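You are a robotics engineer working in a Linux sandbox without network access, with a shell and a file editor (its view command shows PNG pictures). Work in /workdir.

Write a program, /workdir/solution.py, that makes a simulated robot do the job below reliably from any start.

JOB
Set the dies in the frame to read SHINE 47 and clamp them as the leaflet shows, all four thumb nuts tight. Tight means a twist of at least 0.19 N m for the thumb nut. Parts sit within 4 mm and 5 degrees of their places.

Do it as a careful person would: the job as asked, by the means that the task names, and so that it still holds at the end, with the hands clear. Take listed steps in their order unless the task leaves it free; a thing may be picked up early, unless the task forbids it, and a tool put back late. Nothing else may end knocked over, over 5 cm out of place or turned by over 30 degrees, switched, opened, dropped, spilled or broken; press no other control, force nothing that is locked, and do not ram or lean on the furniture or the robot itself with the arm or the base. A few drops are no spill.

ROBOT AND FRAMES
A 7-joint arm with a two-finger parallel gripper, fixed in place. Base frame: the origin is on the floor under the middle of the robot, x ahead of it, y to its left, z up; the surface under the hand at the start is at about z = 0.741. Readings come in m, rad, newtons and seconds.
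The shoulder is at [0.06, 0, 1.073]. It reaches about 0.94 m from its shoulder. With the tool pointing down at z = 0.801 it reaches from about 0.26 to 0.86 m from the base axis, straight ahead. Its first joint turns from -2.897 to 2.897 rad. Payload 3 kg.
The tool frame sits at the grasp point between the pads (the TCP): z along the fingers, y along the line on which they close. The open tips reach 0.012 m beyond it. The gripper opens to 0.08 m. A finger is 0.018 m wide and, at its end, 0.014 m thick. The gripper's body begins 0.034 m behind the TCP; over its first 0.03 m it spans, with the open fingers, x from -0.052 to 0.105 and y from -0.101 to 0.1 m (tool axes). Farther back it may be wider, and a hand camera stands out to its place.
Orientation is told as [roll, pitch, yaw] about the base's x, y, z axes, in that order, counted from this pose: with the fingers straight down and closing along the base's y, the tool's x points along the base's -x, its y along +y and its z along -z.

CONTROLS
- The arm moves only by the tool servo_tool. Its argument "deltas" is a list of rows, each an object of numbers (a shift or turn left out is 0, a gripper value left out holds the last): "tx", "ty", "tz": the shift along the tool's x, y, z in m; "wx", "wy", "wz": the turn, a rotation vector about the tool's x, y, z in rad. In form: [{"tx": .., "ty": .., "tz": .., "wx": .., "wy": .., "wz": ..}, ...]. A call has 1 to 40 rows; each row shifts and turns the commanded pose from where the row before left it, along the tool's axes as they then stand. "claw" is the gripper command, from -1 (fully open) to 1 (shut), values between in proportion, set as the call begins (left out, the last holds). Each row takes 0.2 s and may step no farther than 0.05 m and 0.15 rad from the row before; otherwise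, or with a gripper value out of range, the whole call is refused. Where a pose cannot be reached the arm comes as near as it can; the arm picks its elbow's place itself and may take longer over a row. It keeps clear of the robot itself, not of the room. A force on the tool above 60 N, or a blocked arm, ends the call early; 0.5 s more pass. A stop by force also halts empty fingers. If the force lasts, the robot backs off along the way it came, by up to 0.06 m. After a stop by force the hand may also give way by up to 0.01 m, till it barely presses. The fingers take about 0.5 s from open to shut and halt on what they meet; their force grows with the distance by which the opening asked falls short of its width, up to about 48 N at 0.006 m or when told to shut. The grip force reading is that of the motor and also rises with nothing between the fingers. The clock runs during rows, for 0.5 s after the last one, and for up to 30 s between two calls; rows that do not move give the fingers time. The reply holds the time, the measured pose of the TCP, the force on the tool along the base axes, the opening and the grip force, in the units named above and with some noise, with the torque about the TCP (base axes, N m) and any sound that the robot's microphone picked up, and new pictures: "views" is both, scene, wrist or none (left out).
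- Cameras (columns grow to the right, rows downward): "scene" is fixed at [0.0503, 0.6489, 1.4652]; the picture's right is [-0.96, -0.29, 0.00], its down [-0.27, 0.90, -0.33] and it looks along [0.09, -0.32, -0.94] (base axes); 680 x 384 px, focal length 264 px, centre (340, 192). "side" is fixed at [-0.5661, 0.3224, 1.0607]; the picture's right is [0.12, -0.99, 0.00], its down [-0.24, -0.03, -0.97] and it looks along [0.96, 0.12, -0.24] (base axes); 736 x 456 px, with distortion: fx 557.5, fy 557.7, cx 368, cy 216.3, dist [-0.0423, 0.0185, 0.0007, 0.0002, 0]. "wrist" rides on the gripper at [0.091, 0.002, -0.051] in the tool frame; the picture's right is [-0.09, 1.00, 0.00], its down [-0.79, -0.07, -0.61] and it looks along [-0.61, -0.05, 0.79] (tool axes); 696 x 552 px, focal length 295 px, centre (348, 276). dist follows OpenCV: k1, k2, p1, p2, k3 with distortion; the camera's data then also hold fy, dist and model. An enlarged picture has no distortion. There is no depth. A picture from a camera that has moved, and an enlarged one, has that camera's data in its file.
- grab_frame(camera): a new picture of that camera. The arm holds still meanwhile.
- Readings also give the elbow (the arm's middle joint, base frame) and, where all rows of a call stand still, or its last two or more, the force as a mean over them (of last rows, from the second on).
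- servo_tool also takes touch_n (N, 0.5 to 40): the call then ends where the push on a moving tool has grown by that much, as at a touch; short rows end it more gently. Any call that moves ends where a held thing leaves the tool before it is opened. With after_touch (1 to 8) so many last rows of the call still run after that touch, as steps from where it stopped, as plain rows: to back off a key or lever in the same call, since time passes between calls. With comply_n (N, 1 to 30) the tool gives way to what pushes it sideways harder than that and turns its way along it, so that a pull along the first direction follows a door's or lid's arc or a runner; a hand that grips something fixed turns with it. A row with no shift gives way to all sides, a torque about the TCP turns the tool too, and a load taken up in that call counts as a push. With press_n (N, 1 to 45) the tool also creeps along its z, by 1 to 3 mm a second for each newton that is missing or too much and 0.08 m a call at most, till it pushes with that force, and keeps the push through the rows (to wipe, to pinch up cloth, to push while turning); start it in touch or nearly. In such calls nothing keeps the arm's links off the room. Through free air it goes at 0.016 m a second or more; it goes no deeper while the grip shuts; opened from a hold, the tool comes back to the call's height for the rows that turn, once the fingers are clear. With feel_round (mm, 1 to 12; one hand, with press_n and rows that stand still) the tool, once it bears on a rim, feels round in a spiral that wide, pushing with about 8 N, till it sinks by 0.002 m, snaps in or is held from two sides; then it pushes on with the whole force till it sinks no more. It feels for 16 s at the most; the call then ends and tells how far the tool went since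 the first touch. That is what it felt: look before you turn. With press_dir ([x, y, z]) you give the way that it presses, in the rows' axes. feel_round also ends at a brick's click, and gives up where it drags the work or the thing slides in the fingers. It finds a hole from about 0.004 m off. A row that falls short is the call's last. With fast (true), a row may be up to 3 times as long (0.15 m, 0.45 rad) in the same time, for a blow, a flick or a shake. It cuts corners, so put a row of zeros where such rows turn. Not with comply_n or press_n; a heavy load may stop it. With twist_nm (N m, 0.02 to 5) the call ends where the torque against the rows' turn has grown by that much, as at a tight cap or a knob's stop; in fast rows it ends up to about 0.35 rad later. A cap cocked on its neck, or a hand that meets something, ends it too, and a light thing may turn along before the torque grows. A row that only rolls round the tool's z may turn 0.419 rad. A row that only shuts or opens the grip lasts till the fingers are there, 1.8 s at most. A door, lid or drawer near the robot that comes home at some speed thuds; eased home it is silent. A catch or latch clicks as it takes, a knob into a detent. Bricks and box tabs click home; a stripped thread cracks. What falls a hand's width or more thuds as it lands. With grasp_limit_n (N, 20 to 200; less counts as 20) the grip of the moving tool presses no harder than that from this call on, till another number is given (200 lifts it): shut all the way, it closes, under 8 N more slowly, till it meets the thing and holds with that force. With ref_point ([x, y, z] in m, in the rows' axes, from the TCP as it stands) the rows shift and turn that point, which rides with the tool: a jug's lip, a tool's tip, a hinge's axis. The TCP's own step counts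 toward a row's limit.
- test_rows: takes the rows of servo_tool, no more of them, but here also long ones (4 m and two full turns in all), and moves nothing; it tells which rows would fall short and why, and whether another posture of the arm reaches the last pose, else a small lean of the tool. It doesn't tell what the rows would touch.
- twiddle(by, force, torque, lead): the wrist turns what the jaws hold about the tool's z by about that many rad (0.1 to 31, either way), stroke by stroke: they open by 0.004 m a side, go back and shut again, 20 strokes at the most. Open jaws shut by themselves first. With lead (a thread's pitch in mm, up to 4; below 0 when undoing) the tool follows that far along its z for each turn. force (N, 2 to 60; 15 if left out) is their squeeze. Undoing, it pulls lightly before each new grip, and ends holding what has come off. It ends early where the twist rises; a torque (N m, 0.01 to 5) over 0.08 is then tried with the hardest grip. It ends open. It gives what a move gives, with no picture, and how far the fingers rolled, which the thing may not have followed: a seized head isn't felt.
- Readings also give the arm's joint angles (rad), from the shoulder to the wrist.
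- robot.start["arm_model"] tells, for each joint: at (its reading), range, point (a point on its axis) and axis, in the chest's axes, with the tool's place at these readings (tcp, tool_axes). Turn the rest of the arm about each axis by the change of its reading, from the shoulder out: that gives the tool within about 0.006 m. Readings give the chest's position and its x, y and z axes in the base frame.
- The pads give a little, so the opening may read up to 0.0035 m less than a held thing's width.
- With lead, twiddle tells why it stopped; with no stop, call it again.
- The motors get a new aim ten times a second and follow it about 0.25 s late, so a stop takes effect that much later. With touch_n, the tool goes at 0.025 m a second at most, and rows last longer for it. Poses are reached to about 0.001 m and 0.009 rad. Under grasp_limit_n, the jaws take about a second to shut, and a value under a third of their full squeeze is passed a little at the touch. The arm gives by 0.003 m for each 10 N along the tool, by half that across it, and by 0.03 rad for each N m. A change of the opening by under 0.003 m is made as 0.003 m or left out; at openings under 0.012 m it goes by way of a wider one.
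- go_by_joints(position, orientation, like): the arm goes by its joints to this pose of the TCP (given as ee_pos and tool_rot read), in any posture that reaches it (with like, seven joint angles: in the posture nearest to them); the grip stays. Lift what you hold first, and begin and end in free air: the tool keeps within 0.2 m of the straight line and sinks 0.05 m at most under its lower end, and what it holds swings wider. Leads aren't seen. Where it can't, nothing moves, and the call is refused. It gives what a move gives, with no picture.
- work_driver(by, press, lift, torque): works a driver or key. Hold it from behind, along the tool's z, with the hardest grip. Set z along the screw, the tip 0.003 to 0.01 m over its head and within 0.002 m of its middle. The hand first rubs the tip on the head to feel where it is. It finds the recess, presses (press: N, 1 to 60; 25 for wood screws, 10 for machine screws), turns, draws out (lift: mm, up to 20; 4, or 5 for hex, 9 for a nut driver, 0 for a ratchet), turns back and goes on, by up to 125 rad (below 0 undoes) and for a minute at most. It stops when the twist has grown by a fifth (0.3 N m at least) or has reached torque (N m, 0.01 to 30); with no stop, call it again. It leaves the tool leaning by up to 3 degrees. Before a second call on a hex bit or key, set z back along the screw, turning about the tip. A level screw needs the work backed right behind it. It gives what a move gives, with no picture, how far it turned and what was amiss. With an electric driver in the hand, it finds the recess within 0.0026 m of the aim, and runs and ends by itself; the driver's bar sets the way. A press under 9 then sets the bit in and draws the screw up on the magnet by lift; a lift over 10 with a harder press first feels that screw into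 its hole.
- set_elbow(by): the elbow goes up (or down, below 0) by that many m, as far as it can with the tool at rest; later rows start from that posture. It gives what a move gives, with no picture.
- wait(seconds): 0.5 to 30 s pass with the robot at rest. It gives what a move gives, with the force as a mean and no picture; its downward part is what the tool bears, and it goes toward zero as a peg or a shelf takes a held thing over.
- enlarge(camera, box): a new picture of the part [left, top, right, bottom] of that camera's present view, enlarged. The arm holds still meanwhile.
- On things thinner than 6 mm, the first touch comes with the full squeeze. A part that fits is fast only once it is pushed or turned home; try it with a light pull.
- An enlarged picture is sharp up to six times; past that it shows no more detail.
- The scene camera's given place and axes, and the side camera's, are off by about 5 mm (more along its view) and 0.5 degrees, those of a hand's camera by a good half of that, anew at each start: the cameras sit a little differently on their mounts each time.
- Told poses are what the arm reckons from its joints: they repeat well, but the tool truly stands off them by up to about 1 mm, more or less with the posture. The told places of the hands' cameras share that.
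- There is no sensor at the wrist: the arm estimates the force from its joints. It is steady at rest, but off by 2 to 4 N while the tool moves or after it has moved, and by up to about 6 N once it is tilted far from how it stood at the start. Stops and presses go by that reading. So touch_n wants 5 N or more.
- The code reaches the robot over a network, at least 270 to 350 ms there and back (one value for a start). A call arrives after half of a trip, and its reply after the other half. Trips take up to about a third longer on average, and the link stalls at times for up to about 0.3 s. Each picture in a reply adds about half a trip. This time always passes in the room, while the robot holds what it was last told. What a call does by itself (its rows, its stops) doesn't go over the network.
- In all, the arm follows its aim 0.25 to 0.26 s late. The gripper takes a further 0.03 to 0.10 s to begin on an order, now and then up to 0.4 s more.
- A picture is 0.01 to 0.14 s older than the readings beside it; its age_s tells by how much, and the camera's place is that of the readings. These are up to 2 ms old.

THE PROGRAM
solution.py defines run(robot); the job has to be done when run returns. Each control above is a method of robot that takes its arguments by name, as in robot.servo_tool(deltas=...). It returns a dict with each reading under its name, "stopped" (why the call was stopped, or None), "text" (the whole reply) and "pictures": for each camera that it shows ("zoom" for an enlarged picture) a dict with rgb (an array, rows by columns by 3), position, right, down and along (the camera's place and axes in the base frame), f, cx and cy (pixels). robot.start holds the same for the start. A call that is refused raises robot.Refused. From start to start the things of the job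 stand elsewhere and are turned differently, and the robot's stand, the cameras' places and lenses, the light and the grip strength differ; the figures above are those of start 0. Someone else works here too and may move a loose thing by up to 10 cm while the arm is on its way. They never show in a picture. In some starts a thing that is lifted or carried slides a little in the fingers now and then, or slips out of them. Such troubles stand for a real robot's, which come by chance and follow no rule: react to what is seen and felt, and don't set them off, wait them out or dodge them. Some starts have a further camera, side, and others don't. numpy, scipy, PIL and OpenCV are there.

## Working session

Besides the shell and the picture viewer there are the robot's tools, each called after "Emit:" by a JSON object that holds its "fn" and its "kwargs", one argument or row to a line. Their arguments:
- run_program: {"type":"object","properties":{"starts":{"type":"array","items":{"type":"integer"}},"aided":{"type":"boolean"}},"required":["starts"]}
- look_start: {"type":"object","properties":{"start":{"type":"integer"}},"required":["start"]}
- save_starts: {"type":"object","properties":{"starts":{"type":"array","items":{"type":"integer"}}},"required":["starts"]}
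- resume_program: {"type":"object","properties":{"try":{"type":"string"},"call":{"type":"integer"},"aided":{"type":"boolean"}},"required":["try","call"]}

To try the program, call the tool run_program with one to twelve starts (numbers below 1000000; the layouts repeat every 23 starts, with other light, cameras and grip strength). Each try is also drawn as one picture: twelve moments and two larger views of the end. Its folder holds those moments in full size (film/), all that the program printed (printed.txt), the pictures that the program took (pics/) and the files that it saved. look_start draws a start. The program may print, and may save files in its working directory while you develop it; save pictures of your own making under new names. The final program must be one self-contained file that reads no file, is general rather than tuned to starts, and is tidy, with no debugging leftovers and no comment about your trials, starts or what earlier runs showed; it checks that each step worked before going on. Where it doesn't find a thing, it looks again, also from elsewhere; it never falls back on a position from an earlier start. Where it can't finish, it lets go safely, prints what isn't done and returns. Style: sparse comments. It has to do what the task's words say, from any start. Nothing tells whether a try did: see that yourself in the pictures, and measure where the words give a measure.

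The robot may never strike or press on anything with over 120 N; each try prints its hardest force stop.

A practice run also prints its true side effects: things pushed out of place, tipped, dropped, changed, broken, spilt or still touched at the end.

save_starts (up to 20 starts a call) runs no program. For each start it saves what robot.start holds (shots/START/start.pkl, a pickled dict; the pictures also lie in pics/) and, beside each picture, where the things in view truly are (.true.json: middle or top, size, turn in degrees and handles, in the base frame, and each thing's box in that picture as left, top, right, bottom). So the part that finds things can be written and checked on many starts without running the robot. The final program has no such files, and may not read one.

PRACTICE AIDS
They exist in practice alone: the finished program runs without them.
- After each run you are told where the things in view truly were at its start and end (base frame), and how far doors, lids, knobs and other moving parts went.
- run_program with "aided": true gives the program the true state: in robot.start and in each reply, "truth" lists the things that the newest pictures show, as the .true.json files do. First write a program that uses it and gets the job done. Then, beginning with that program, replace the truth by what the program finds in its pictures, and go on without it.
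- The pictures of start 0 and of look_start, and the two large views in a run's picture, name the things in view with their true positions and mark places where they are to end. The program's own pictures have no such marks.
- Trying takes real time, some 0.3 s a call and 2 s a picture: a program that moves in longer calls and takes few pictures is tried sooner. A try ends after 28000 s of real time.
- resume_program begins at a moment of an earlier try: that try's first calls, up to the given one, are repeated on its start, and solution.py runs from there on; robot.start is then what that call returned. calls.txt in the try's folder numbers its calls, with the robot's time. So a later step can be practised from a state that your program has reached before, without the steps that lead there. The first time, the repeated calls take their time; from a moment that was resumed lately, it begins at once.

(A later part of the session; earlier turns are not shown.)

View /workdir/v/a.png

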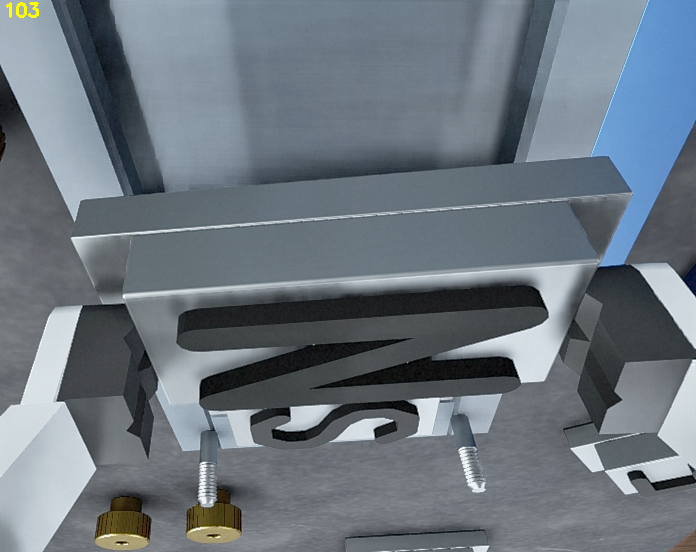

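```bash
cd /workdir && cat build.sh && wc -l src/* && cat src/a_geometry.py src/b_vision.py
```

```text
#!/bin/bash
# build.sh [devsuffix]  -> job.py (clean) and solution.py (clean + optional dev suffix)
cd /workdir; cat src/[a-z]_*.py > job.py; cat job.py $@ > solution.py; python3 -c "import solution"
  299 src/a_geometry.py
  209 src/b_vision.py
  162 src/c_arm.py
  164 src/d_bench.py
  151 src/e_grasp.py
   57 src/f_survey.py
  372 src/g_job.py
 1414 total
"""Sets the dies to read SHINE 47 and clamps them with two bars and four thumb nuts."""
from collections import namedtuple
from contextlib import suppress
from functools import cache
from itertools import product
from operator import itemgetter

import cv2
import numpy as np
from numpy.linalg import inv, norm
from scipy import ndimage
from scipy.spatial.transform import Rotation

MM = 0.001
UP = np.array([0.0, 0.0, 1.0])
FINGERS_DOWN = np.diag([-1.0, 1.0, -1.0, 1.0])
SHOULDER = np.array([0.06, 0.0, 1.073])
ROUGH_TABLE_HEIGHT = 0.741
FINGER_TIP = 12 * MM
FULL_OPENING = 80 * MM
TIGHT = 0.20

# The kit's proportions in mm; its true scale is measured on the frame.
POCKET_END, POCKET_FLOOR, RAIL_TOP = 130.5, 8.0, 16.5
STUD_X, STUD_Y, STUD_TOP = 145.0, 43.0, 37.8
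DIE_WIDTH, DIE_HEIGHT, SPACER_WIDTH = 34.0, 21.0, 20.0
BAR_HEIGHT, NUT_WIDTH, NUT_HEIGHT, PITCH = 10.0, 26.0, 17.0, 1.2
GX, GY = 9.8, 21.6
HALF_S = [(GX, 15.4), (5, GY), (-5, GY), (-GX, 15.4), (-GX, 7.8), (-4.8, 2.2)]
GLYPHS = {
    "S": [HALF_S + [(-x, -y) for x, y in HALF_S[::-1]]],
    "H": [[(-GX, -GY), (-GX, GY)], [(GX, -GY), (GX, GY)], [(-GX, 0), (GX, 0)]],
    "I": [[(0, -GY), (0, GY)], [(-6.8, GY), (6.8, GY)], [(-6.8, -GY), (6.8, -GY)]],
    "N": [[(-GX, -GY), (-GX, GY), (GX, -GY), (GX, GY)]],
    "E": [[(GX, GY), (-GX, GY), (-GX, -GY), (GX, -GY)], [(-GX, 0), (5.8, 0)]],
    "F": [[(GX, GY), (-GX, GY), (-GX, -GY)], [(-GX, 0), (5.8, 0)]],
    "4": [[(0.7, GY), (-GX, -9.7), (GX, -9.7)], [(4.9, 2.2), (4.9, -GY)]],
    "7": [[(-GX, 16.2), (-GX, GY), (GX, GY), (-3, -GY)]],
    "1": [[(-7.4, 11.5), (3, GY), (3, -GY)]],
}


class Trouble(Exception):
    """A step did not work."""


# ---------------------------------------------------------------- geometry

def pose(at=(0, 0, 0), turn=(0, 0, 0)):
    out = np.eye(4)
    out[:3, :3] = cv2.Rodrigues(np.array(turn, float))[0]
    out[:3, 3] = at
    return out


def level(at, yaw):
    return pose(at, (0, 0, yaw))


def raised(place, height):
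    return pose(UP * height) @ place


def apply(place, points):
    return np.asarray(points) @ place[:3, :3].T + place[:3, 3]


def turn_of(place):
    return Rotation.from_matrix(place[:3, :3]).as_rotvec()


def yaw_of(place):
    return np.arctan2(-place[0, 1], place[1, 1])


def tilt_of(place):
    return np.arccos(np.clip(place[2, 2], -1, 1))


def wrap(angle, period=2 * np.pi):
    return (angle + period / 2) % period - period / 2


def unit(vectors):
    return vectors / np.maximum(norm(vectors, axis=-1, keepdims=True), 1e-12)


def bearing(point):
    return np.arctan2(point[1] - SHOULDER[1], point[0] - SHOULDER[0])


def box(half_x, half_y, low, high, x=0.0, y=0.0):
    return [(x - half_x, y - half_y, low), (x + half_x, y + half_y, high)]


def skin(boxes, step):
    """Points spread over the faces of boxes."""
    points = []
    for low, high in boxes:
        axes = [np.linspace(a, b, int((b - a) / step) + 2) for a, b in zip(low, high)]
        grid = np.stack(np.meshgrid(*axes), -1).reshape(-1, 3)
        points.append(grid[((grid == low) | (grid == high)).any(1)])
    return np.vstack(points)


def gap(points, boxes):
    """Distance from each point to the nearest box, negative inside one."""
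    out = np.maximum(boxes[:, None, 0] - points, points - boxes[:, None, 1])
    return (norm(np.maximum(out, 0), axis=-1) + np.minimum(out.max(-1), 0)).min(0)


def hidden(eye, points, boxes):
    along = (boxes[:, :, None] - eye) / (points - eye + 1e-12)
    enter, leave = along.min(1).max(-1), along.max(1).min(-1)
    return ((enter < leave) & (enter < 1) & (leave > 0)).any(0)


@cache
def hand_boxes(opening):
    """Fingers, body, wrist and (last) camera, in the tool frame."""
    boxes = [box(9.5, thick / 2, -100, end, y=side * (opening / MM + thick) / 2)
             for side in (-1, 1) for thick, end in ((14, 12), (19, 0), (27, -8), (38, -18))]
    boxes += [box(21, 101, -110, -34), box(16, 35, -150, -43, x=-36),
              box(55, 55, -260, -95), box(45, 16, -130, -46, x=65)]
    return np.array(boxes) * MM


@cache
def hand_points(opening):
    return skin(hand_boxes(opening), 0.03)


# ---------------------------------------------------------------- the kit's shapes

def edge_rows(points, tangents, sign=0, facing=0.0, and_facing=UP):
    """Edge samples. They show where the eye is on the same side of both facings;
    sign tells whether it is brighter (1) or darker (-1) to the right of the tangent."""
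    columns = [np.broadcast_to(c, points.shape) for c in (points, tangents, facing, and_facing)]
    return np.hstack(columns + [np.full((len(points), 1), sign)])


def line_edge(start, end, count, sign=0, facing=0.0):
    run = np.subtract(end, start)
    return edge_rows(start + np.outer((np.arange(count) + 0.5) / count, run), unit(run), sign, facing)


def box_edges(corners, count):
    ends = np.array(list(product(*np.transpose(corners))))
    return [line_edge(a, b, count if a[2] == b[2] else 4)
            for a in ends for b in ends if (a <= b).all() and (a < b).sum() == 1]


def compass(count, offset=0.0):
    angles = (np.arange(count) + offset) * 2 * np.pi / count
    return np.column_stack([np.cos(angles), np.sin(angles), np.zeros(count)])


def ring_edge(radius, centre, count, sign=0):
    return edge_rows(centre + radius * compass(count), np.cross(UP, compass(count)), sign)


def flank_edges(radius, heights):
    return [edge_rows(radius * compass(48) + z * UP, UP, 0, compass(48, 0.5), -compass(48, -0.5))
            for z in heights]


def strokes(glyph):
    return [(np.array([*a, 0.0]), np.array([*b, 0.0]))
            for line in GLYPHS[glyph] for a, b in zip(line, line[1:])]


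def stroke_distance(glyph, points):
    return np.min([norm(points - a - np.clip((points - a) @ (b - a) / norm(b - a) ** 2, 0, 1)[..., None]
                        * (b - a), axis=-1) for a, b in strokes(glyph)], axis=0)


def glyph_edges(glyph):
    spine, outward = [], []
    for a, b in strokes(glyph):
        for point in line_edge(a, b, int(norm(b - a) / 1.5))[:, :3]:
            spine += [point, point]
            outward += [np.cross(UP, unit(b - a)), np.cross(UP, unit(a - b))]
    for corner in {corner for line in GLYPHS[glyph] for corner in line}:
        spine += [(*corner, 0.0)] * 16
        outward += list(compass(16))
    outward = np.array(outward)
    points = spine + 3 * outward
    outer = stroke_distance(glyph, points) > 2.99
    points, outward = points[outer], outward[outer]
    return [edge_rows(points + z * UP, np.cross(UP, outward), 1, side * outward)
            for z, side in ((18, 1), (DIE_HEIGHT, -1))]


Pattern = namedtuple("Pattern", "shape roll cue height turns image")


class Shape:
    """A kind of part: solid boxes, edges to match, the rolls about its y at which it can lie,
    and patterns of how it looks from above, the upright one first."""

    CELL = 2.0

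    def __init__(self, kind, scale):
        self.kind, self.mm = kind, scale * MM
        self.period = 2 * np.pi if kind in "EF471" else np.pi
        self.rolls, self.tint, self.roughness, self.patterns = np.radians([0, -90, 90, 180]), np.eye(3), 0, []
        boxes, edges = getattr(self, "_die" if kind in GLYPHS else "_" + kind)()
        self.boxes = np.array(boxes) * self.mm
        self.edges = np.vstack(edges)
        self.edges[:, :3] *= self.mm
        self.points = np.vstack([skin(self.boxes, 4 * MM), self.edges[::4, :3]])
        self.middle, self.width = UP * self.points[:, 2].max() / 2, np.ptp(self.points[:, 0]) / self.mm

    def _draw(self, cue, height, turns, half_x, half_y, inside, roll=0.0):
        x, y = np.meshgrid(np.arange(-half_x, half_x + 1, self.CELL), np.arange(-half_y, half_y + 1, self.CELL))
        self.patterns.append(Pattern(self, roll, cue, height * self.mm, turns, np.float32(np.tanh(inside(x, y) / 1.5))))

    def _die(self):
        self._draw("grey", 19.5, 24, 16, 30, lambda x, y: stroke_distance(self.kind, np.dstack([x, y, 0 * x])) - 3.4)
        self._draw("grey", 30, 24, 22, 50, lambda x, y: np.minimum(10 - abs(x), 37 - abs(y)), np.pi / 2)
        self._draw("grey", 21, 24, 26, 50, lambda x, y: np.minimum(17 - abs(x), 40 - abs(y)), np.pi)
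        boxes = [box(DIE_WIDTH / 2, 40, 0, 8), box(16.9, 31, 8, 18)]
        return boxes, box_edges(box(DIE_WIDTH / 2, 40, 0.6, 8), 18) + box_edges(boxes[1], 18) + glyph_edges(self.kind)

    def _spacer(self):
        self.tint = np.array([[2, 0.15], [-1, 0.15], [-1, 0.15]])
        self._draw("red", 11, 24, 22, 60, lambda x, y: np.minimum(12 - abs(x), 40 - abs(y)))
        boxes = [box(SPACER_WIDTH / 2, 40, 0, 8), box(9.9, 31, 8, 20.8)]
        return boxes, box_edges(box(SPACER_WIDTH / 2, 40, 0.6, 8), 20) + box_edges(boxes[1], 20)

    def _bar(self):
        self.rolls, self.tint = np.zeros(1), np.array([[-1.5, 0.15], [0, 0.15], [1.5, 0.15]])
        self._draw("blue", 7, 120, 172, 18, lambda x, y: np.minimum(158 - abs(x), 11 - abs(y)))
        boxes = [box(157.8, 9.8, 0, BAR_HEIGHT - 0.2)]
        holes = [ring_edge(4, (x, 0, BAR_HEIGHT), 48, 1) for x in (-STUD_X, STUD_X)]
        return boxes, box_edges(boxes[0], 40) + holes

    def _nut(self):
        self.rolls, self.roughness = np.radians([0, -49, 49, -90, 90, 180]), 2.5
        self._draw("brass", NUT_HEIGHT, 1, 18, 18, lambda x, y: 5 - abs(np.hypot(x, y) - 8.3))
        self._draw("yellow", 13, 1, 22, 22, lambda x, y: 12 - np.hypot(x, y), np.pi / 2)
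        boxes = [box(x, y, 7, NUT_HEIGHT) for x, y in ((12.5, 3.3), (11.2, 6.4), (9.1, 9.1), (6.4, 11.2), (3.3, 12.5))]
        rings = [ring_edge(12.9, z * UP, 48) for z in (7, NUT_HEIGHT)]
        rings += [ring_edge(7, 0 * UP, 32), ring_edge(3.3, NUT_HEIGHT * UP, 24, 1), ring_edge(3.3, 0 * UP, 24, -1)]
        return boxes + [box(5, 5, 0, 7)], rings + flank_edges(13.1, range(8, 17, 2)) + flank_edges(7, (2, 4, 6))

    def _frame(self):
        boxes, edges = [box(178, 55, 0, POCKET_FLOOR)], []
        for s in (-1, 1):
            boxes += [box(160, 7.25, 8, RAIL_TOP, y=s * 47.75), box(14.5, 55, 8, RAIL_TOP, x=s * 145.8)]
            boxes += [box(3, 3, RAIL_TOP, STUD_TOP, s * STUD_X, y) for y in (-STUD_Y, STUD_Y)]
            edges += [line_edge((s * 140, s * 55, RAIL_TOP), (-s * 140, s * 55, RAIL_TOP), 50, -1),
                      line_edge((s * 178, -s * 40, 8), (s * 178, s * 40, 8), 20, -1, (s, 0, 1.5)),
                      line_edge((s * 130.8, s * 36, 15), (s * 130.8, -s * 36, 15), 20, -1, (-s, 0, 0.3))]
        return boxes, edges

    def lying(self, ground, yaw, roll=0.0):
        """A part that lies level with its middle over a point of the ground."""
        rolled = pose(turn=(0, roll, 0)) @ pose(-self.middle)
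        return Part(self, level(ground - UP * apply(rolled, self.points)[:, 2].min(), yaw) @ rolled)


class Part:
    def __init__(self, shape, place, score=1.0):
        self.shape, self.kind, self.place, self.score = shape, shape.kind, place, score
        self.fixed = False

    @property
    def centre(self):
        return apply(self.place, self.shape.middle)

    @property
    def points(self):
        return apply(self.place, self.shape.points)

    @property
    def toppled(self):
        return tilt_of(self.place) > 0.6

    def moved(self, axes, shift, turn=(0, 0, 0), score=1.0):
        """The part shifted, and turned about its middle, in the axes of a pose."""
        shift, turn = axes[:3, :3] @ shift, axes[:3, :3] @ turn
        return Part(self.shape, pose(self.centre + shift, turn) @ pose(-self.centre) @ self.place, score)

    def settled(self):
        """The part as it comes to rest on the face that is nearest to level."""
        ground, top = np.array([*self.centre[:2], self.points[:, 2].min()]), self.place[:3, 2]
        yaw = np.arctan2(top[1], top[0]) if self.kind == "nut" else yaw_of(self.place)
        return max((self.shape.lying(ground, yaw, roll) for roll in self.shape.rolls),
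                   key=lambda part: part.place[:3, 2] @ top)

    def distance(self, other):
        return norm(self.points - other.points, axis=1).max()

    def overlaps(self, other):
        return min(gap(apply(inv(a.place), [b.centre]), a.shape.boxes)[0]
                   for a, b in ((self, other), (other, self))) < 3 * MM


# ---------------------------------------------------------------- vision

Edges = namedtuple("Edges", "points pixels across step rising own")

# How far edges are sought (mm), round by round.
WIDE, CLOSE = (4, 3, 2, 1.5), (1.8, 1.2, 0.8, 0.7)


class View:
    """A picture of the wrist camera, with the hand as it then stood."""

    def __init__(self, picture, tool, opening, correction):
        self.rgb = picture["rgb"].astype(np.float32)
        self.size = np.array(self.rgb.shape[1::-1])
        self.focal = picture["f"]
        self.lens = np.array([[self.focal, 0, picture["cx"] - 0.5], [0, self.focal, picture["cy"] - 0.5], [0, 0, 1]])
        axes = np.column_stack([picture["right"], picture["down"], picture["along"]])
        self.camera = pose(picture["position"], turn_of(axes)) @ correction
        self.tool = tool
        self.hand = hand_boxes(opening)[:-1]
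        self.screens = []

    def pixels(self, points):
        """Projects points given in the camera's frame."""
        return (points @ self.lens[:2].T) / np.maximum(points[..., 2:], 1e-3)

    def shows(self, points):
        pixels, mount = self.pixels(points), inv(self.tool) @ self.camera
        inside = (points[:, 2] > 0.02) & (pixels > 6).all(1) & (pixels < self.size - 7).all(1)
        return inside & ~hidden(mount[:3, 3], apply(mount, points), self.hand)

    def shows_all(self, part):
        return self.shows(apply(inv(self.camera), part.points[::5])).mean() > 0.97

    def from_above(self, image, plane, cell, count):
        """The image as it falls on a square grid about the plane's origin, and that grid's pose."""
        grid = plane @ np.diag([cell, cell, 1, 1]) @ pose((-(count // 2), -(count // 2), 0))
        mapping = self.lens @ (inv(self.camera) @ grid)[:3, [0, 1, 3]]
        blur = max(0.3 * cell * self.focal / norm(plane[:3, 3] - self.camera[:3, 3]), 0.3)
        return cv2.warpPerspective(cv2.GaussianBlur(image, (0, 0), blur), mapping, (count, count),
                                   flags=cv2.WARP_INVERSE_MAP | cv2.INTER_LINEAR), grid

    def cue(self, name):
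        logs = np.log(self.rgb + 12)
        tints = (logs - logs[..., 1:2])[::4, ::4].reshape(-1, 3)
        cast = np.median(tints[np.argsort(norm(tints, axis=1))[:len(tints) // 2]], axis=0)
        red, green, blue = cv2.split(logs - cast)
        if name == "red":
            return np.clip(red - green - np.maximum(green - blue, 0) / 2, 0.15, 0.5) - 0.15
        if name == "blue":
            return np.clip(blue - red, 0.3, 0.65) - 0.3
        if name == "yellow":
            return np.clip(np.minimum(red, green + 0.2) - blue, 0.3, 0.8) - 0.3
        return red if name == "brass" else green

    def outline(self, shape, seen):
        """The shape's edge samples that show when it stands at `seen` in the camera's frame."""
        points, tangents, facing, and_facing, signs = np.hsplit(shape.edges, [3, 6, 9, 12])
        eye = inv(seen)[:3, 3]
        keep = ((eye - points) * facing).sum(1) * ((eye - points) * and_facing).sum(1) >= 0
        keep &= ~hidden(eye, points, shape.boxes + [[0.15 * MM], [-0.15 * MM]]) & self.shows(apply(seen, points))
        for part in self.screens:
            local = inv(part.place) @ self.camera @ seen
            keep &= ~hidden(apply(local, eye), apply(local, points), part.shape.boxes + [[0.4 * MM], [-0.4 * MM]])
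        points = points[keep]
        pixels = self.pixels(apply(seen, points))
        along = unit(self.pixels(apply(seen, points + 1e-4 * tangents[keep])) - pixels)
        return points, pixels, along, signs[keep]

    def find_edges(self, shape, seen, reach):
        """Looks across each edge sample, up to `reach` metres, for the picture's edge.
        The edge is the sample's own unless a parallel sample lies nearer to it."""
        points, pixels, along, signs = self.outline(shape, seen)
        across = along[:, ::-1] * (-1, 1)
        scale = self.focal / apply(seen, points)[:, 2]
        step = np.maximum(reach * scale / 8, 0.4)
        if not len(points):
            return Edges(points, pixels, across, step, step, step > 0)
        line = pixels[:, None] + np.arange(-12, 13)[:, None] * (across * step[:, None])[:, None]
        profile = np.mean([sample(self.rgb, line + k * along[:, None]) for k in range(-2, 3)], axis=0)
        slope = ndimage.gaussian_filter1d(profile @ shape.tint, 1.4, axis=1, order=1)[:, 3:-3]
        strength = norm(slope, axis=2) * (slope.sum(2) * signs >= 0)
        before, here, after = strength[:, :-2], strength[:, 1:-1], strength[:, 2:]
        peaks = here * (here >= before) * (here >= after)
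        best = np.arange(len(points)), (peaks * np.exp(-(np.arange(-8, 9) / 8) ** 2)).argmax(1)
        offset = best[1] - 8 + 0.5 * (before - after)[best] / np.minimum((before + after - 2 * here)[best], -1e-6)
        found = pixels + (np.clip(offset, -9, 9) * step)[:, None] * across
        lengthwise, crosswise = (abs(found @ axis.T - (pixels * axis).sum(1)) for axis in (along, across))
        rivals = ((abs(along @ along.T) > 0.95) & (lengthwise < 4.5 * MM * scale)
                  & (crosswise < np.diag(crosswise)[:, None] - 0.5))
        rising = np.sign(slope[:, 1:-1].sum(2)[best]) * (peaks[best] > 1.8)
        return Edges(points, found, across, step, rising, (signs[:, 0] != 0) | ~rivals.any(1))

    def misses(self, edges, seen, bloom):
        """How far the samples lie off their edges, in steps; bright areas swell by `bloom` pixels."""
        offsets = ((self.pixels(apply(seen, edges.points)) - edges.pixels) * edges.across).sum(1)
        return ((offsets - bloom * edges.rising) / edges.step)[edges.rising != 0]


def sample(image, pixels):
    return cv2.remap(image, pixels.astype(np.float32), None, cv2.INTER_CUBIC, borderMode=cv2.BORDER_REPLICATE)


def fit(shape, views, model, spread, reaches):
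    """Adjusts the model's numbers till the shape's edges lie on those of the pictures.
    Gives the numbers and the share of the edges that agree."""
    values, nudges = np.zeros(len(spread) + 1), np.eye(len(spread) + 1)

    def misses(trial):
        return np.concatenate([view.misses(edges, seen, 0.4 * trial[-1])
                               for view, edges, seen in zip(views, found, model(trial[:-1] * spread))])

    for reach in reaches:
        found = [view.find_edges(shape, seen, max(reach, shape.roughness) * MM)
                 for view, seen in zip(views, model(values[:-1] * spread))]
        miss, own = misses(values), np.concatenate([edges.own[edges.rising != 0] for edges in found])
        if len(miss) < 12:
            return values[:-1] * spread, 0.0
        slopes = np.array([misses(values + 1e-3 * nudge) - miss for nudge in nudges]) * 1e3
        for softness in (4, 3, 2, 1.5, 1.5):
            weighted = 0.3 * own * slopes / (1 + (miss / softness) ** 2)
            values = values - np.linalg.solve(weighted @ slopes.T + nudges, weighted @ miss + values)
            miss = misses(values)
    samples = sum(len(edges.points) for edges in found) - (~own).sum()
    return values[:-1] * spread, (own & (abs(miss) < 2.5)).sum() / max(samples, 1)


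def refine(part, view, axes, shift, turn=(0, 0, 0), reaches=CLOSE):
    """The part moved onto its edges; shift (mm) and turn (rad) tell how freely, along the given axes."""
    def model(values):
        return [inv(view.camera) @ part.moved(axes, values[:3], values[3:]).place]

    values, score = fit(part.shape, [view], model, [*np.multiply(shift, MM), *turn], reaches)
    return part.moved(axes, values[:3], values[3:], score)


def best_of(parts):
    """The part that fits best; the first is the expected one and wins a near tie."""
    parts = list(parts)
    return max(parts, key=lambda part: part.score + 0.08 * (part is parts[0]))


def likelier(usual, unusual, apart):
    """The usual pose of a part, unless one well apart from it fits far better."""
    return unusual if unusual.distance(usual) > apart and 0.78 * unusual.score > usual.score else usual


def match_patterns(view, patterns, centre, radius, least):
    """Parts whose pattern shows about a point of the plane that they lie on."""
    first, hits = patterns[0], []
    image, cell = view.cue(first.cue), Shape.CELL * first.shape.mm
    count = 2 * int(radius / cell) + 1
    grain = np.random.default_rng(0).normal(0, 0.03, (count, count)).astype(np.float32)
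    for yaw in np.arange(first.turns) * np.pi / first.turns:
        top, grid = view.from_above(image, level(centre + first.height * UP, yaw), cell, count)
        for pattern in patterns:
            for flip in range(round(pattern.shape.period / np.pi)):
                scores = cv2.matchTemplate(top + grain, np.rot90(pattern.image, 2 * flip), cv2.TM_CCOEFF_NORMED)
                peaks = (scores > least) & (scores == cv2.dilate(scores, np.ones((9, 9))))
                for spot in np.argwhere(peaks):
                    row, column = spot + np.array(pattern.image.shape) // 2
                    ground = apply(grid, (column, row, -first.height))
                    hits.append(pattern.shape.lying(ground, yaw + flip * np.pi, pattern.roll))
                    hits[-1].score = scores[tuple(spot)]
    return hits


def distinct(parts):
    kept = []
    for part in sorted(parts, key=lambda p: -p.score):
        if not any(other.overlaps(part) for other in kept):
            kept.append(part)
    return kept


def disc(size):
    return cv2.getStructuringElement(cv2.MORPH_ELLIPSE, (size, size))


def frame_candidates(view, centre):
    """Bright oblongs of the frame's proportions, as (pose, scale), the likeliest first."""
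    cell, found = 3 * MM, []
    top, grid = view.from_above(view.rgb[..., 1], pose(centre + RAIL_TOP * MM * UP), cell, 361)
    top = cv2.morphologyEx(cv2.morphologyEx(top, cv2.MORPH_CLOSE, disc(7)), cv2.MORPH_OPEN, disc(29))
    for threshold in np.geomspace(30, 220, 22):
        for contour in cv2.findContours(np.uint8(top > threshold), cv2.RETR_LIST, cv2.CHAIN_APPROX_SIMPLE)[0]:
            middle, sides, angle = cv2.minAreaRect(contour)
            length, width = max(sides) * cell, min(sides) * cell
            if 0.28 < length < 0.45 and 0.09 < width < 0.16:
                at = apply(grid, (*middle, -RAIL_TOP * MM))
                across = bearing(at) - np.pi / 2
                yaw = across + wrap(np.radians(angle + 90 * (sides[0] < sides[1])) - across, np.pi)
                score = cv2.contourArea(contour) / np.prod(sides) - abs(np.log(length / width / 3.15))
                found.append((score, level(at, yaw), length / 0.358))
    return [entry[1:] for entry in sorted(found, key=lambda entry: -entry[0])[:6]]


def fit_frame(views, place, scale, reaches, calibrate=False):
    """The frame and, from varied views, the error in the camera's told mounting."""
    def model(values):
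        frame = place @ level(values[:3], values[3]) @ np.diag([1 + values[4]] * 3 + [1])
        return [inv(view.camera @ pose(values[5:8], values[8:])) @ frame for view in views]

    mounting = np.array([0.003] * 3 + [0.005] * 3) * (1 if calibrate else 1e-3)
    values, score = fit(Shape("frame", scale), views, model, [0.02, 0.02, 0.008, 0.1, 0.06, *mounting], reaches)
    frame = Part(Shape("frame", scale * (1 + values[4])), place @ level(values[:3], values[3]), score)
    return frame, pose(values[5:8], values[8:])
```

```bash
cd /workdir && cat src/c_arm.py src/d_bench.py
```

```text
# ---------------------------------------------------------------- the arm

def upright_tool(at, yaw, pitch=0.0):
    return level(at, yaw) @ pose(turn=(0, pitch, 0)) @ FINGERS_DOWN


def lean_and_twist(tool):
    """The tool's lean from straight down, and its yaw counted from the middle of the wrist's range."""
    lean = unit(np.array([tool[1, 2], -tool[0, 2], 0])) * np.arccos(np.clip(-tool[2, 2], -1, 1))
    return lean, wrap(yaw_of(pose(turn=-lean) @ tool @ FINGERS_DOWN) - bearing(tool[:3, 3]) - np.pi / 4)


def overreach(tool):
    flange = tool[:3, 3] - 0.207 * tool[:3, 2] - SHOULDER
    return norm(flange - 0.088 * unit(flange - flange @ tool[:3, 2] * tool[:3, 2])) - 0.713


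def reachable(tool, slack=0.0):
    near = norm((apply(tool, [0 * UP, -0.207 * UP]) - SHOULDER)[:, :2], axis=1).min()
    return overreach(tool) < slack and near > 0.24 - slack and abs(lean_and_twist(tool)[1]) < 2.62 + 20 * slack


def drawn_in(tool):
    """The pose, shifted toward the robot till it is within the arm's length."""
    inward = -unit((tool[:3, 3] - SHOULDER) * (1, 1, 0))
    for _ in range(8):
        tool = pose(inward * max(0, overreach(tool) + 3 * MM)) @ tool
    return tool


def between(start, goal, step=0.04):
    """Poses on the straight way to the goal, turning the way that the wrist's range allows."""
    (lean, twist), (end_lean, end_twist) = lean_and_twist(start), lean_and_twist(goal)
    yaw = twist + bearing(start[:3, 3]) + np.pi / 4
    turn = end_twist + bearing(goal[:3, 3]) + np.pi / 4 - yaw
    shift = goal[:3, 3] - start[:3, 3]
    count = 1 + int(max(norm(shift) / step, np.hypot(turn, norm(end_lean - lean)) / 0.13))
    return [pose(start[:3, 3] + shift * t, lean + (end_lean - lean) * t) @ upright_tool((0, 0, 0), yaw + turn * t)
            for t in np.arange(1, count + 1) / count]


def through(corners, step):
    return [tool for a, b in zip(corners, corners[1:]) for tool in between(a, b, step)]


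def claw_for(opening):
    return float(np.clip(1 - 2 * opening / FULL_OPENING, -1, 1))


class Arm:
    def __init__(self, robot):
        self.robot, self.reading = robot, robot.start
        self.correction = np.eye(4)
        self.held = None
        self.trail = [(np.eye(4), self.tool)]
        self.first_view = self.look()
        self.mount = inv(self.tool) @ self.first_view.camera

    @property
    def tool(self):
        turn = Rotation.from_euler("xyz", self.reading["tool_rot"]).as_rotvec()
        return pose(self.reading["ee_pos"], turn) @ FINGERS_DOWN

    @property
    def opening(self):
        return self.reading["width"]

    @property
    def joints(self):
        return self.reading["joint angles"]

    def look(self):
        picture = self.robot.grab_frame(camera="wrist")["pictures"]["wrist"]
        return View(picture, self.tool, self.opening, self.correction)

    def zoom(self, points):
        size = self.first_view.size
        pixels = np.clip(self.first_view.pixels(apply(inv(self.tool @ self.mount), points)), 0, size)
        half = size * np.clip(((np.ptp(pixels, axis=0) + 60) / size).max(), 0.25, 0.98) / 2
        middle = np.clip((pixels.min(0) + pixels.max(0)) / 2, half, size - half)
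        reply = self.robot.enlarge(camera="wrist", box=[int(v) for v in (*(middle - half), *(middle + half))])
        return View(reply["pictures"]["zoom"], self.tool, self.opening, self.correction)

    def aim(self):
        """The commanded pose. The motors round it, so the sum of the rows is laid onto several readings."""
        star = 0.12 * np.vstack([np.eye(3), -np.eye(3)])
        summed, read = (np.vstack([apply(place, star) for place in places]) for places in zip(*self.trail))
        turn = Rotation.align_vectors(read - read.mean(0), summed - summed.mean(0))[0].as_rotvec()
        return pose(read.mean(0), turn) @ pose(-summed.mean(0)) @ self.trail[-1][0]

    def follow(self, poses, opening=None, **options):
        if opening is not None:
            options["claw"] = claw_for(opening)
        start, gripped = self.aim(), self.opening
        steps = [inv(a) @ b for a, b in zip([start] + poses, poses)]
        rows = [dict(zip(("tx", "ty", "tz", "wx", "wy", "wz"), map(float, (*step[:3, 3], *turn_of(step)))))
                for step in steps] + [{}]
        for first in range(0, len(rows), 40):
            self.reading = self.robot.servo_tool(deltas=rows[first:first + 40], **options)
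            if stopped := self.reading["stopped"] or "":
                break
        move, (shift, turn) = inv(start) @ poses[-1], self.error(poses[-1])
        on_course = not stopped and shift < 1.3 * MM + 0.007 * norm(move[:3, 3]) and turn < 0.015
        self.trail = self.trail[-7:] * int(on_course) + [(self.trail[-1][0] @ move, self.tool)]
        if self.held and ("left the tool" in stopped or self.opening < gripped - 4 * MM):
            raise Trouble(f"the {self.held.kind} slipped out")
        if stopped and "touch_n" not in options:
            raise Trouble(stopped)

    def error(self, goal):
        off = inv(goal) @ self.tool
        return norm(off[:3, 3]), norm(turn_of(off))

    def settle(self, goal):
        for _ in range(2):
            shift, turn = self.error(goal)
            if shift > 0.8 * MM or turn > 0.007:
                self.follow(between(self.tool, goal, 0.01))
        shift, turn = self.error(goal)
        if shift > 2 * MM or turn > 0.02:
            raise Trouble("the hand fell short of its pose")

    def ease(self, goal, touch=8):
        """A gentle straight move that ends at a touch; tells whether it arrived."""
        self.follow(between(self.tool, goal, 4 * MM), touch_n=touch)
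        return self.error(goal)[0] < 2 * MM

    def rise(self, height):
        self.follow(between(self.tool, raised(self.tool, height), 0.012))

    def grip(self, opening):
        self.reading = self.robot.servo_tool(deltas=[{}] * 4, claw=claw_for(opening))

    def roll(self, angle, step):
        start = self.aim()
        self.follow([start @ level((0, 0, 0), part) for part in np.linspace(0, angle, int(abs(angle) / step) + 2)])

    def straighten(self):
        """Brings the elbow back over the arm's line; the hand has to be high up in free air."""
        at, turn = self.reading["ee_pos"], self.reading["tool_rot"]
        like = [float(bearing(at)), 0, 0, self.joints[3], 0, 1, float(-lean_and_twist(self.tool)[1] - np.pi / 4)]
        with suppress(self.robot.Refused):
            self.reading = self.robot.go_by_joints(position=at, orientation=turn, like=like)
            self.trail = [(np.eye(4), self.tool)]

    def twiddle(self, angle):
        """Screws down the nut between the fingers and unwinds the wrist.
        Tells how far the fingers turned and whether the nut felt tight."""
        wrist = self.joints[-1]
        reply = self.reading = self.robot.twiddle(by=angle, force=15, torque=TIGHT, lead=PITCH)
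        self.trail = [(np.eye(4), self.tool)]
        self.roll(wrist - self.joints[-1], 0.14)
        return reply["fingers rolled"], "twist" in (reply["stopped"] or "")

    def wring(self, angle):
        """One slow stroke with the hardest grip, which tightens further than twiddling does."""
        opening = self.opening
        self.grip(0)
        self.roll(angle, 0.015)
        self.grip(opening)


# ---------------------------------------------------------------- what lies where

class Bench:
    """The frame, the loose parts, and a map of the table round them."""

    CELL, COUNT = 4 * MM, 401
    CLUTTER_HEIGHT = 0.30

    def __init__(self, frame, views):
        self.frame, self.parts, self.snags, frame.fixed = frame, [], [], True
        self.height, self.mm = frame.place[2, 3], frame.shape.mm
        self.shapes = {kind: Shape(kind, self.mm / MM) for kind in (*GLYPHS, "spacer", "bar", "nut")}
        self.bare = self._bare_table(views)
        self._map_clutter()

    def at(self, x, y, z, yaw=0.0):
        """A pose given in the kit's mm on the frame."""
        return self.frame.place @ level(np.multiply((x, y, z), self.mm), yaw)

    def cells(self, points):
        index = np.rint(apply(inv(self.frame.place), points)[..., :2] / self.CELL).astype(int) + self.COUNT // 2
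        index = np.clip(index, 0, self.COUNT - 1)
        return index[..., 1], index[..., 0]

    def spots(self, mask):
        rows, columns = (np.argwhere(mask) - self.COUNT // 2).T * self.CELL
        return apply(self.frame.place, np.column_stack([columns, rows, 0 * rows]))

    def solid_points(self, ignore=None):
        return np.vstack([part.points for part in [self.frame, *self.parts] if part is not ignore])

    def _depth(self, mask):
        return (ndimage.distance_transform_edt(mask) - ndimage.distance_transform_edt(~mask)) * self.CELL

    def _relief(self, points, width):
        heights = np.zeros((self.COUNT, self.COUNT))
        np.maximum.at(heights, self.cells(points), points[:, 2] - self.height)
        return cv2.dilate(heights, disc(width))

    def _bare_table(self, views):
        """Grows the even, dark surface outward from the frame, picture by picture."""
        bare = np.zeros((self.COUNT, self.COUNT), bool)
        ring, ground = abs(self._depth(self._relief(self.frame.points, 3) == 0) - 0.03) < 0.02, self.spots(~bare)
        for view in sorted(views, key=lambda v: norm(v.camera[:3, 3] - self.frame.centre)):
            top, _ = view.from_above(np.log(view.rgb + 12), self.frame.place, self.CELL, self.COUNT)
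            rough = np.max([ndimage.gaussian_gradient_magnitude(colour, 1) for colour in cv2.split(top)], axis=0)
            shown = view.shows(apply(inv(view.camera), ground)).reshape(bare.shape)
            labels = ndimage.label(ndimage.binary_opening(shown & (rough < 0.06), disc(3)))[0]
            seeds = (bare | ring) & (labels > 0)
            for label in np.flatnonzero(np.bincount(labels[seeds]) > 60):
                if abs(np.median(top[labels == label], axis=0) - np.median(top[seeds], axis=0)).max() < 0.4:
                    bare |= labels == label
        return bare

    def _map_clutter(self):
        """What is neither table nor a known part counts as tall, except on the robot's own side."""
        self.bare |= self._relief(self.solid_points(), 5) > 0
        free = cv2.morphologyEx(cv2.dilate(np.uint8(self.bare), disc(3)), cv2.MORPH_CLOSE, disc(13))
        front = np.int32(np.argwhere(free[:self.COUNT // 2])[:, ::-1])
        self.inland = self._depth(cv2.fillConvexPoly(free, cv2.convexHull(front), 1) > 0)
        robot = np.column_stack(self.cells(SHOULDER + 0.4 * compass(16)))[:, ::-1]
        cv2.fillConvexPoly(free, cv2.convexHull(np.int32(np.vstack([front, front - (0, 40), robot]))), 1)
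        broad = cv2.dilate(cv2.morphologyEx(1 - free, cv2.MORPH_OPEN, np.ones((41, 41))), disc(15)) > 0
        self.off_leaflet, self.off_clutter = self._depth((free > 0) | ~broad), self._depth((free > 0) | broad)

    def room(self, points):
        """How far the points keep from clutter and from the leaflet, which leans back."""
        heights = points[:, 2] - self.height
        low = heights < self.CLUTTER_HEIGHT
        here = self.cells(points[low])
        ahead = self.cells(points[low] - 0.45 * np.outer(heights[low], self.frame.place[:3, 1]))
        leaflet = np.maximum(self.off_leaflet[here], self.off_leaflet[ahead])
        return np.minimum(leaflet, self.off_clutter[here] - 0.015).min(initial=1.0)

    def clearance(self, place, boxes, obstacles):
        """The gap from boxes at a pose to the obstacle points."""
        local = apply(inv(place), obstacles)
        local = local[((local > boxes.min((0, 1)) - 0.02) & (local < boxes.max((0, 1)) + 0.02)).all(1)]
        return gap(local, boxes).min(initial=0.02)

    def route(self, start, goal, opening, held):
        """Poses that lead over the parts and round the clutter."""
        body = hand_points(opening)
        if held:
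            body = np.vstack([body, held.points])
        relief = self._relief(self.solid_points(), 9) + self.height + 8 * MM

        def turned_as(tool, at):
            return pose(at - tool[:3, 3]) @ tool

        hub = self.at(0, -50, 0)[:3, 3]
        detours = ([], [turned_as(start, goal[:3, 3])], [turned_as(goal, start[:3, 3])],
                   [turned_as(start, hub), turned_as(goal, hub)])
        wanted = min(0.01, self.room(apply(start, body)), self.room(apply(goal, body))) - 5 * MM
        for floor, detour in product((0, self.height + self.CLUTTER_HEIGHT + 0.04), detours):
            corners = [start, *detour, goal]
            for tool in through(corners, 0.012):
                swept = apply(tool, body)
                floor = max(floor, tool[2, 3] + (relief[self.cells(swept)] - swept[:, 2]).max())
            corners = [drawn_in(raised(corner, max(0, floor - corner[2, 3]))) for corner in corners]
            way = through(corners, 0.012)
            if all(reachable(tool, 2 * MM) and self.room(apply(tool, body)) > wanted for tool in way):
                break
        return through([start, *corners, goal], 0.025 if held else 0.04)

    def fitted(self, part, view, shift, reaches=CLOSE):
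        """The part fitted to a picture. It lies level on some face, unless it is seen to lean on another."""
        shape, points, yaw = part.shape, part.points, yaw_of(part.place)
        others = [other for other in (self.frame, *self.parts) if other.kind != part.kind or not other.overlaps(part)]
        view.screens = [other for other in others if other.fixed or norm(other.centre - part.centre) < 0.12]
        ground, axes = np.array([*part.centre[:2], points[:, 2].min()]), level(part.centre, yaw)
        for ledge in self.height + np.array([0, POCKET_FLOOR, RAIL_TOP]) * self.mm:
            if abs(ground[2] - ledge) < 3.5 * MM:
                ground[2] = ledge
        rolls = shape.rolls if part.toppled or reaches != WIDE and part.kind not in GLYPHS else [0]
        guesses = sorted((shape.lying(ground, yaw, roll) for roll in rolls), key=part.distance)
        flat = best_of(refine(guess, view, axes, shift, (0, 0, 0.1), reaches) for guess in guesses)
        extent = abs(apply(inv(axes), points)).max(0) + (5 * MM, 5 * MM, 0.1)
        if self.clearance(axes, np.array([[-extent, extent]]), np.vstack([other.points for other in others])) > 0:
            return flat
        turn = (0.01, 0.05, 0.05) if part.kind == "bar" else (0.12, 0.12, 0.05)
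        guesses = [part, *(flat.moved(axes, 3 * MM * UP, way * turn) for way in compass(4))]
        leaning = best_of(refine(guess, view, axes, (3, 3, 4), turn, reaches) for guess in guesses)
        return likelier(flat, leaning, 3.5 * MM)

    def update(self, view, centre, radius, wanted=None):
        """Brings the list of parts up to date with a picture. A wanted kind is also sought toppled."""
        known, unseen = [], []
        for part in self.parts:
            inside = norm((part.points - centre)[:, :2], axis=1).max() < radius - 0.02
            if not (part.fixed or inside and view.shows_all(part)):
                unseen.append(part)
            elif part.fixed or refine(part, view, part.place, (0.2, 0.2, 0.2), reaches=(2,)).score > 0.65:
                known.append(part)
        view.screens = []
        found = distinct(part for kinds in (GLYPHS, ["spacer"], ["bar"], ["nut"]) for part in
                         self._detect(view, [self.shapes[kind].patterns[0] for kind in kinds], centre, radius, known))
        if wanted and all(part.kind != wanted or part.fixed for part in found + known + unseen):
            found += distinct(part for pattern in self.shapes[wanted].patterns[1:]
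                              for part in self._detect(view, [pattern], centre, radius, known + found))
        self.parts = found + known + [old for old in unseen if not any(map(old.overlaps, found))]
        if found:
            self._map_clutter()

    def _detect(self, view, patterns, centre, radius, known):
        first, ground = patterns[0], np.array([*centre[:2], self.height])
        relief = self.height + self._relief(np.vstack([part.points for part in (self.frame, *known)]), 1)
        spins = np.arange(6 if first.cue == "yellow" else 1) * np.pi / 6

        def at_height(height, spin=0.0):
            ray = view.camera[:3, 3] - (*hit.centre[:2], self.height + first.height)
            return hit.moved(np.eye(4), ray / ray[2] * (height - self.height), spin * UP)

        for hit in distinct(match_patterns(view, patterns, ground, radius, 0.74 if len(patterns) > 1 else 0.65)):
            if self.inland[self.cells(hit.centre)] < -0.045 or not view.shows_all(hit):
                continue
            if any(old.kind == hit.kind and old.overlaps(at_height(old.points[:, 2].min())) for old in known):
                continue
            ledges = np.unique(np.percentile(relief[self.cells(hit.points)], (30, 55, 85)).round(3))
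            part = best_of(self.fitted(at_height(*way), view, (5, 5, 0.5), WIDE) for way in product(ledges, spins))
            if part.score > (0.5 if part.kind == "spacer" else 0.66) and not any(map(part.overlaps, known)):
                yield Part(part.shape, part.place, (hit.score + part.score) / 2)
```

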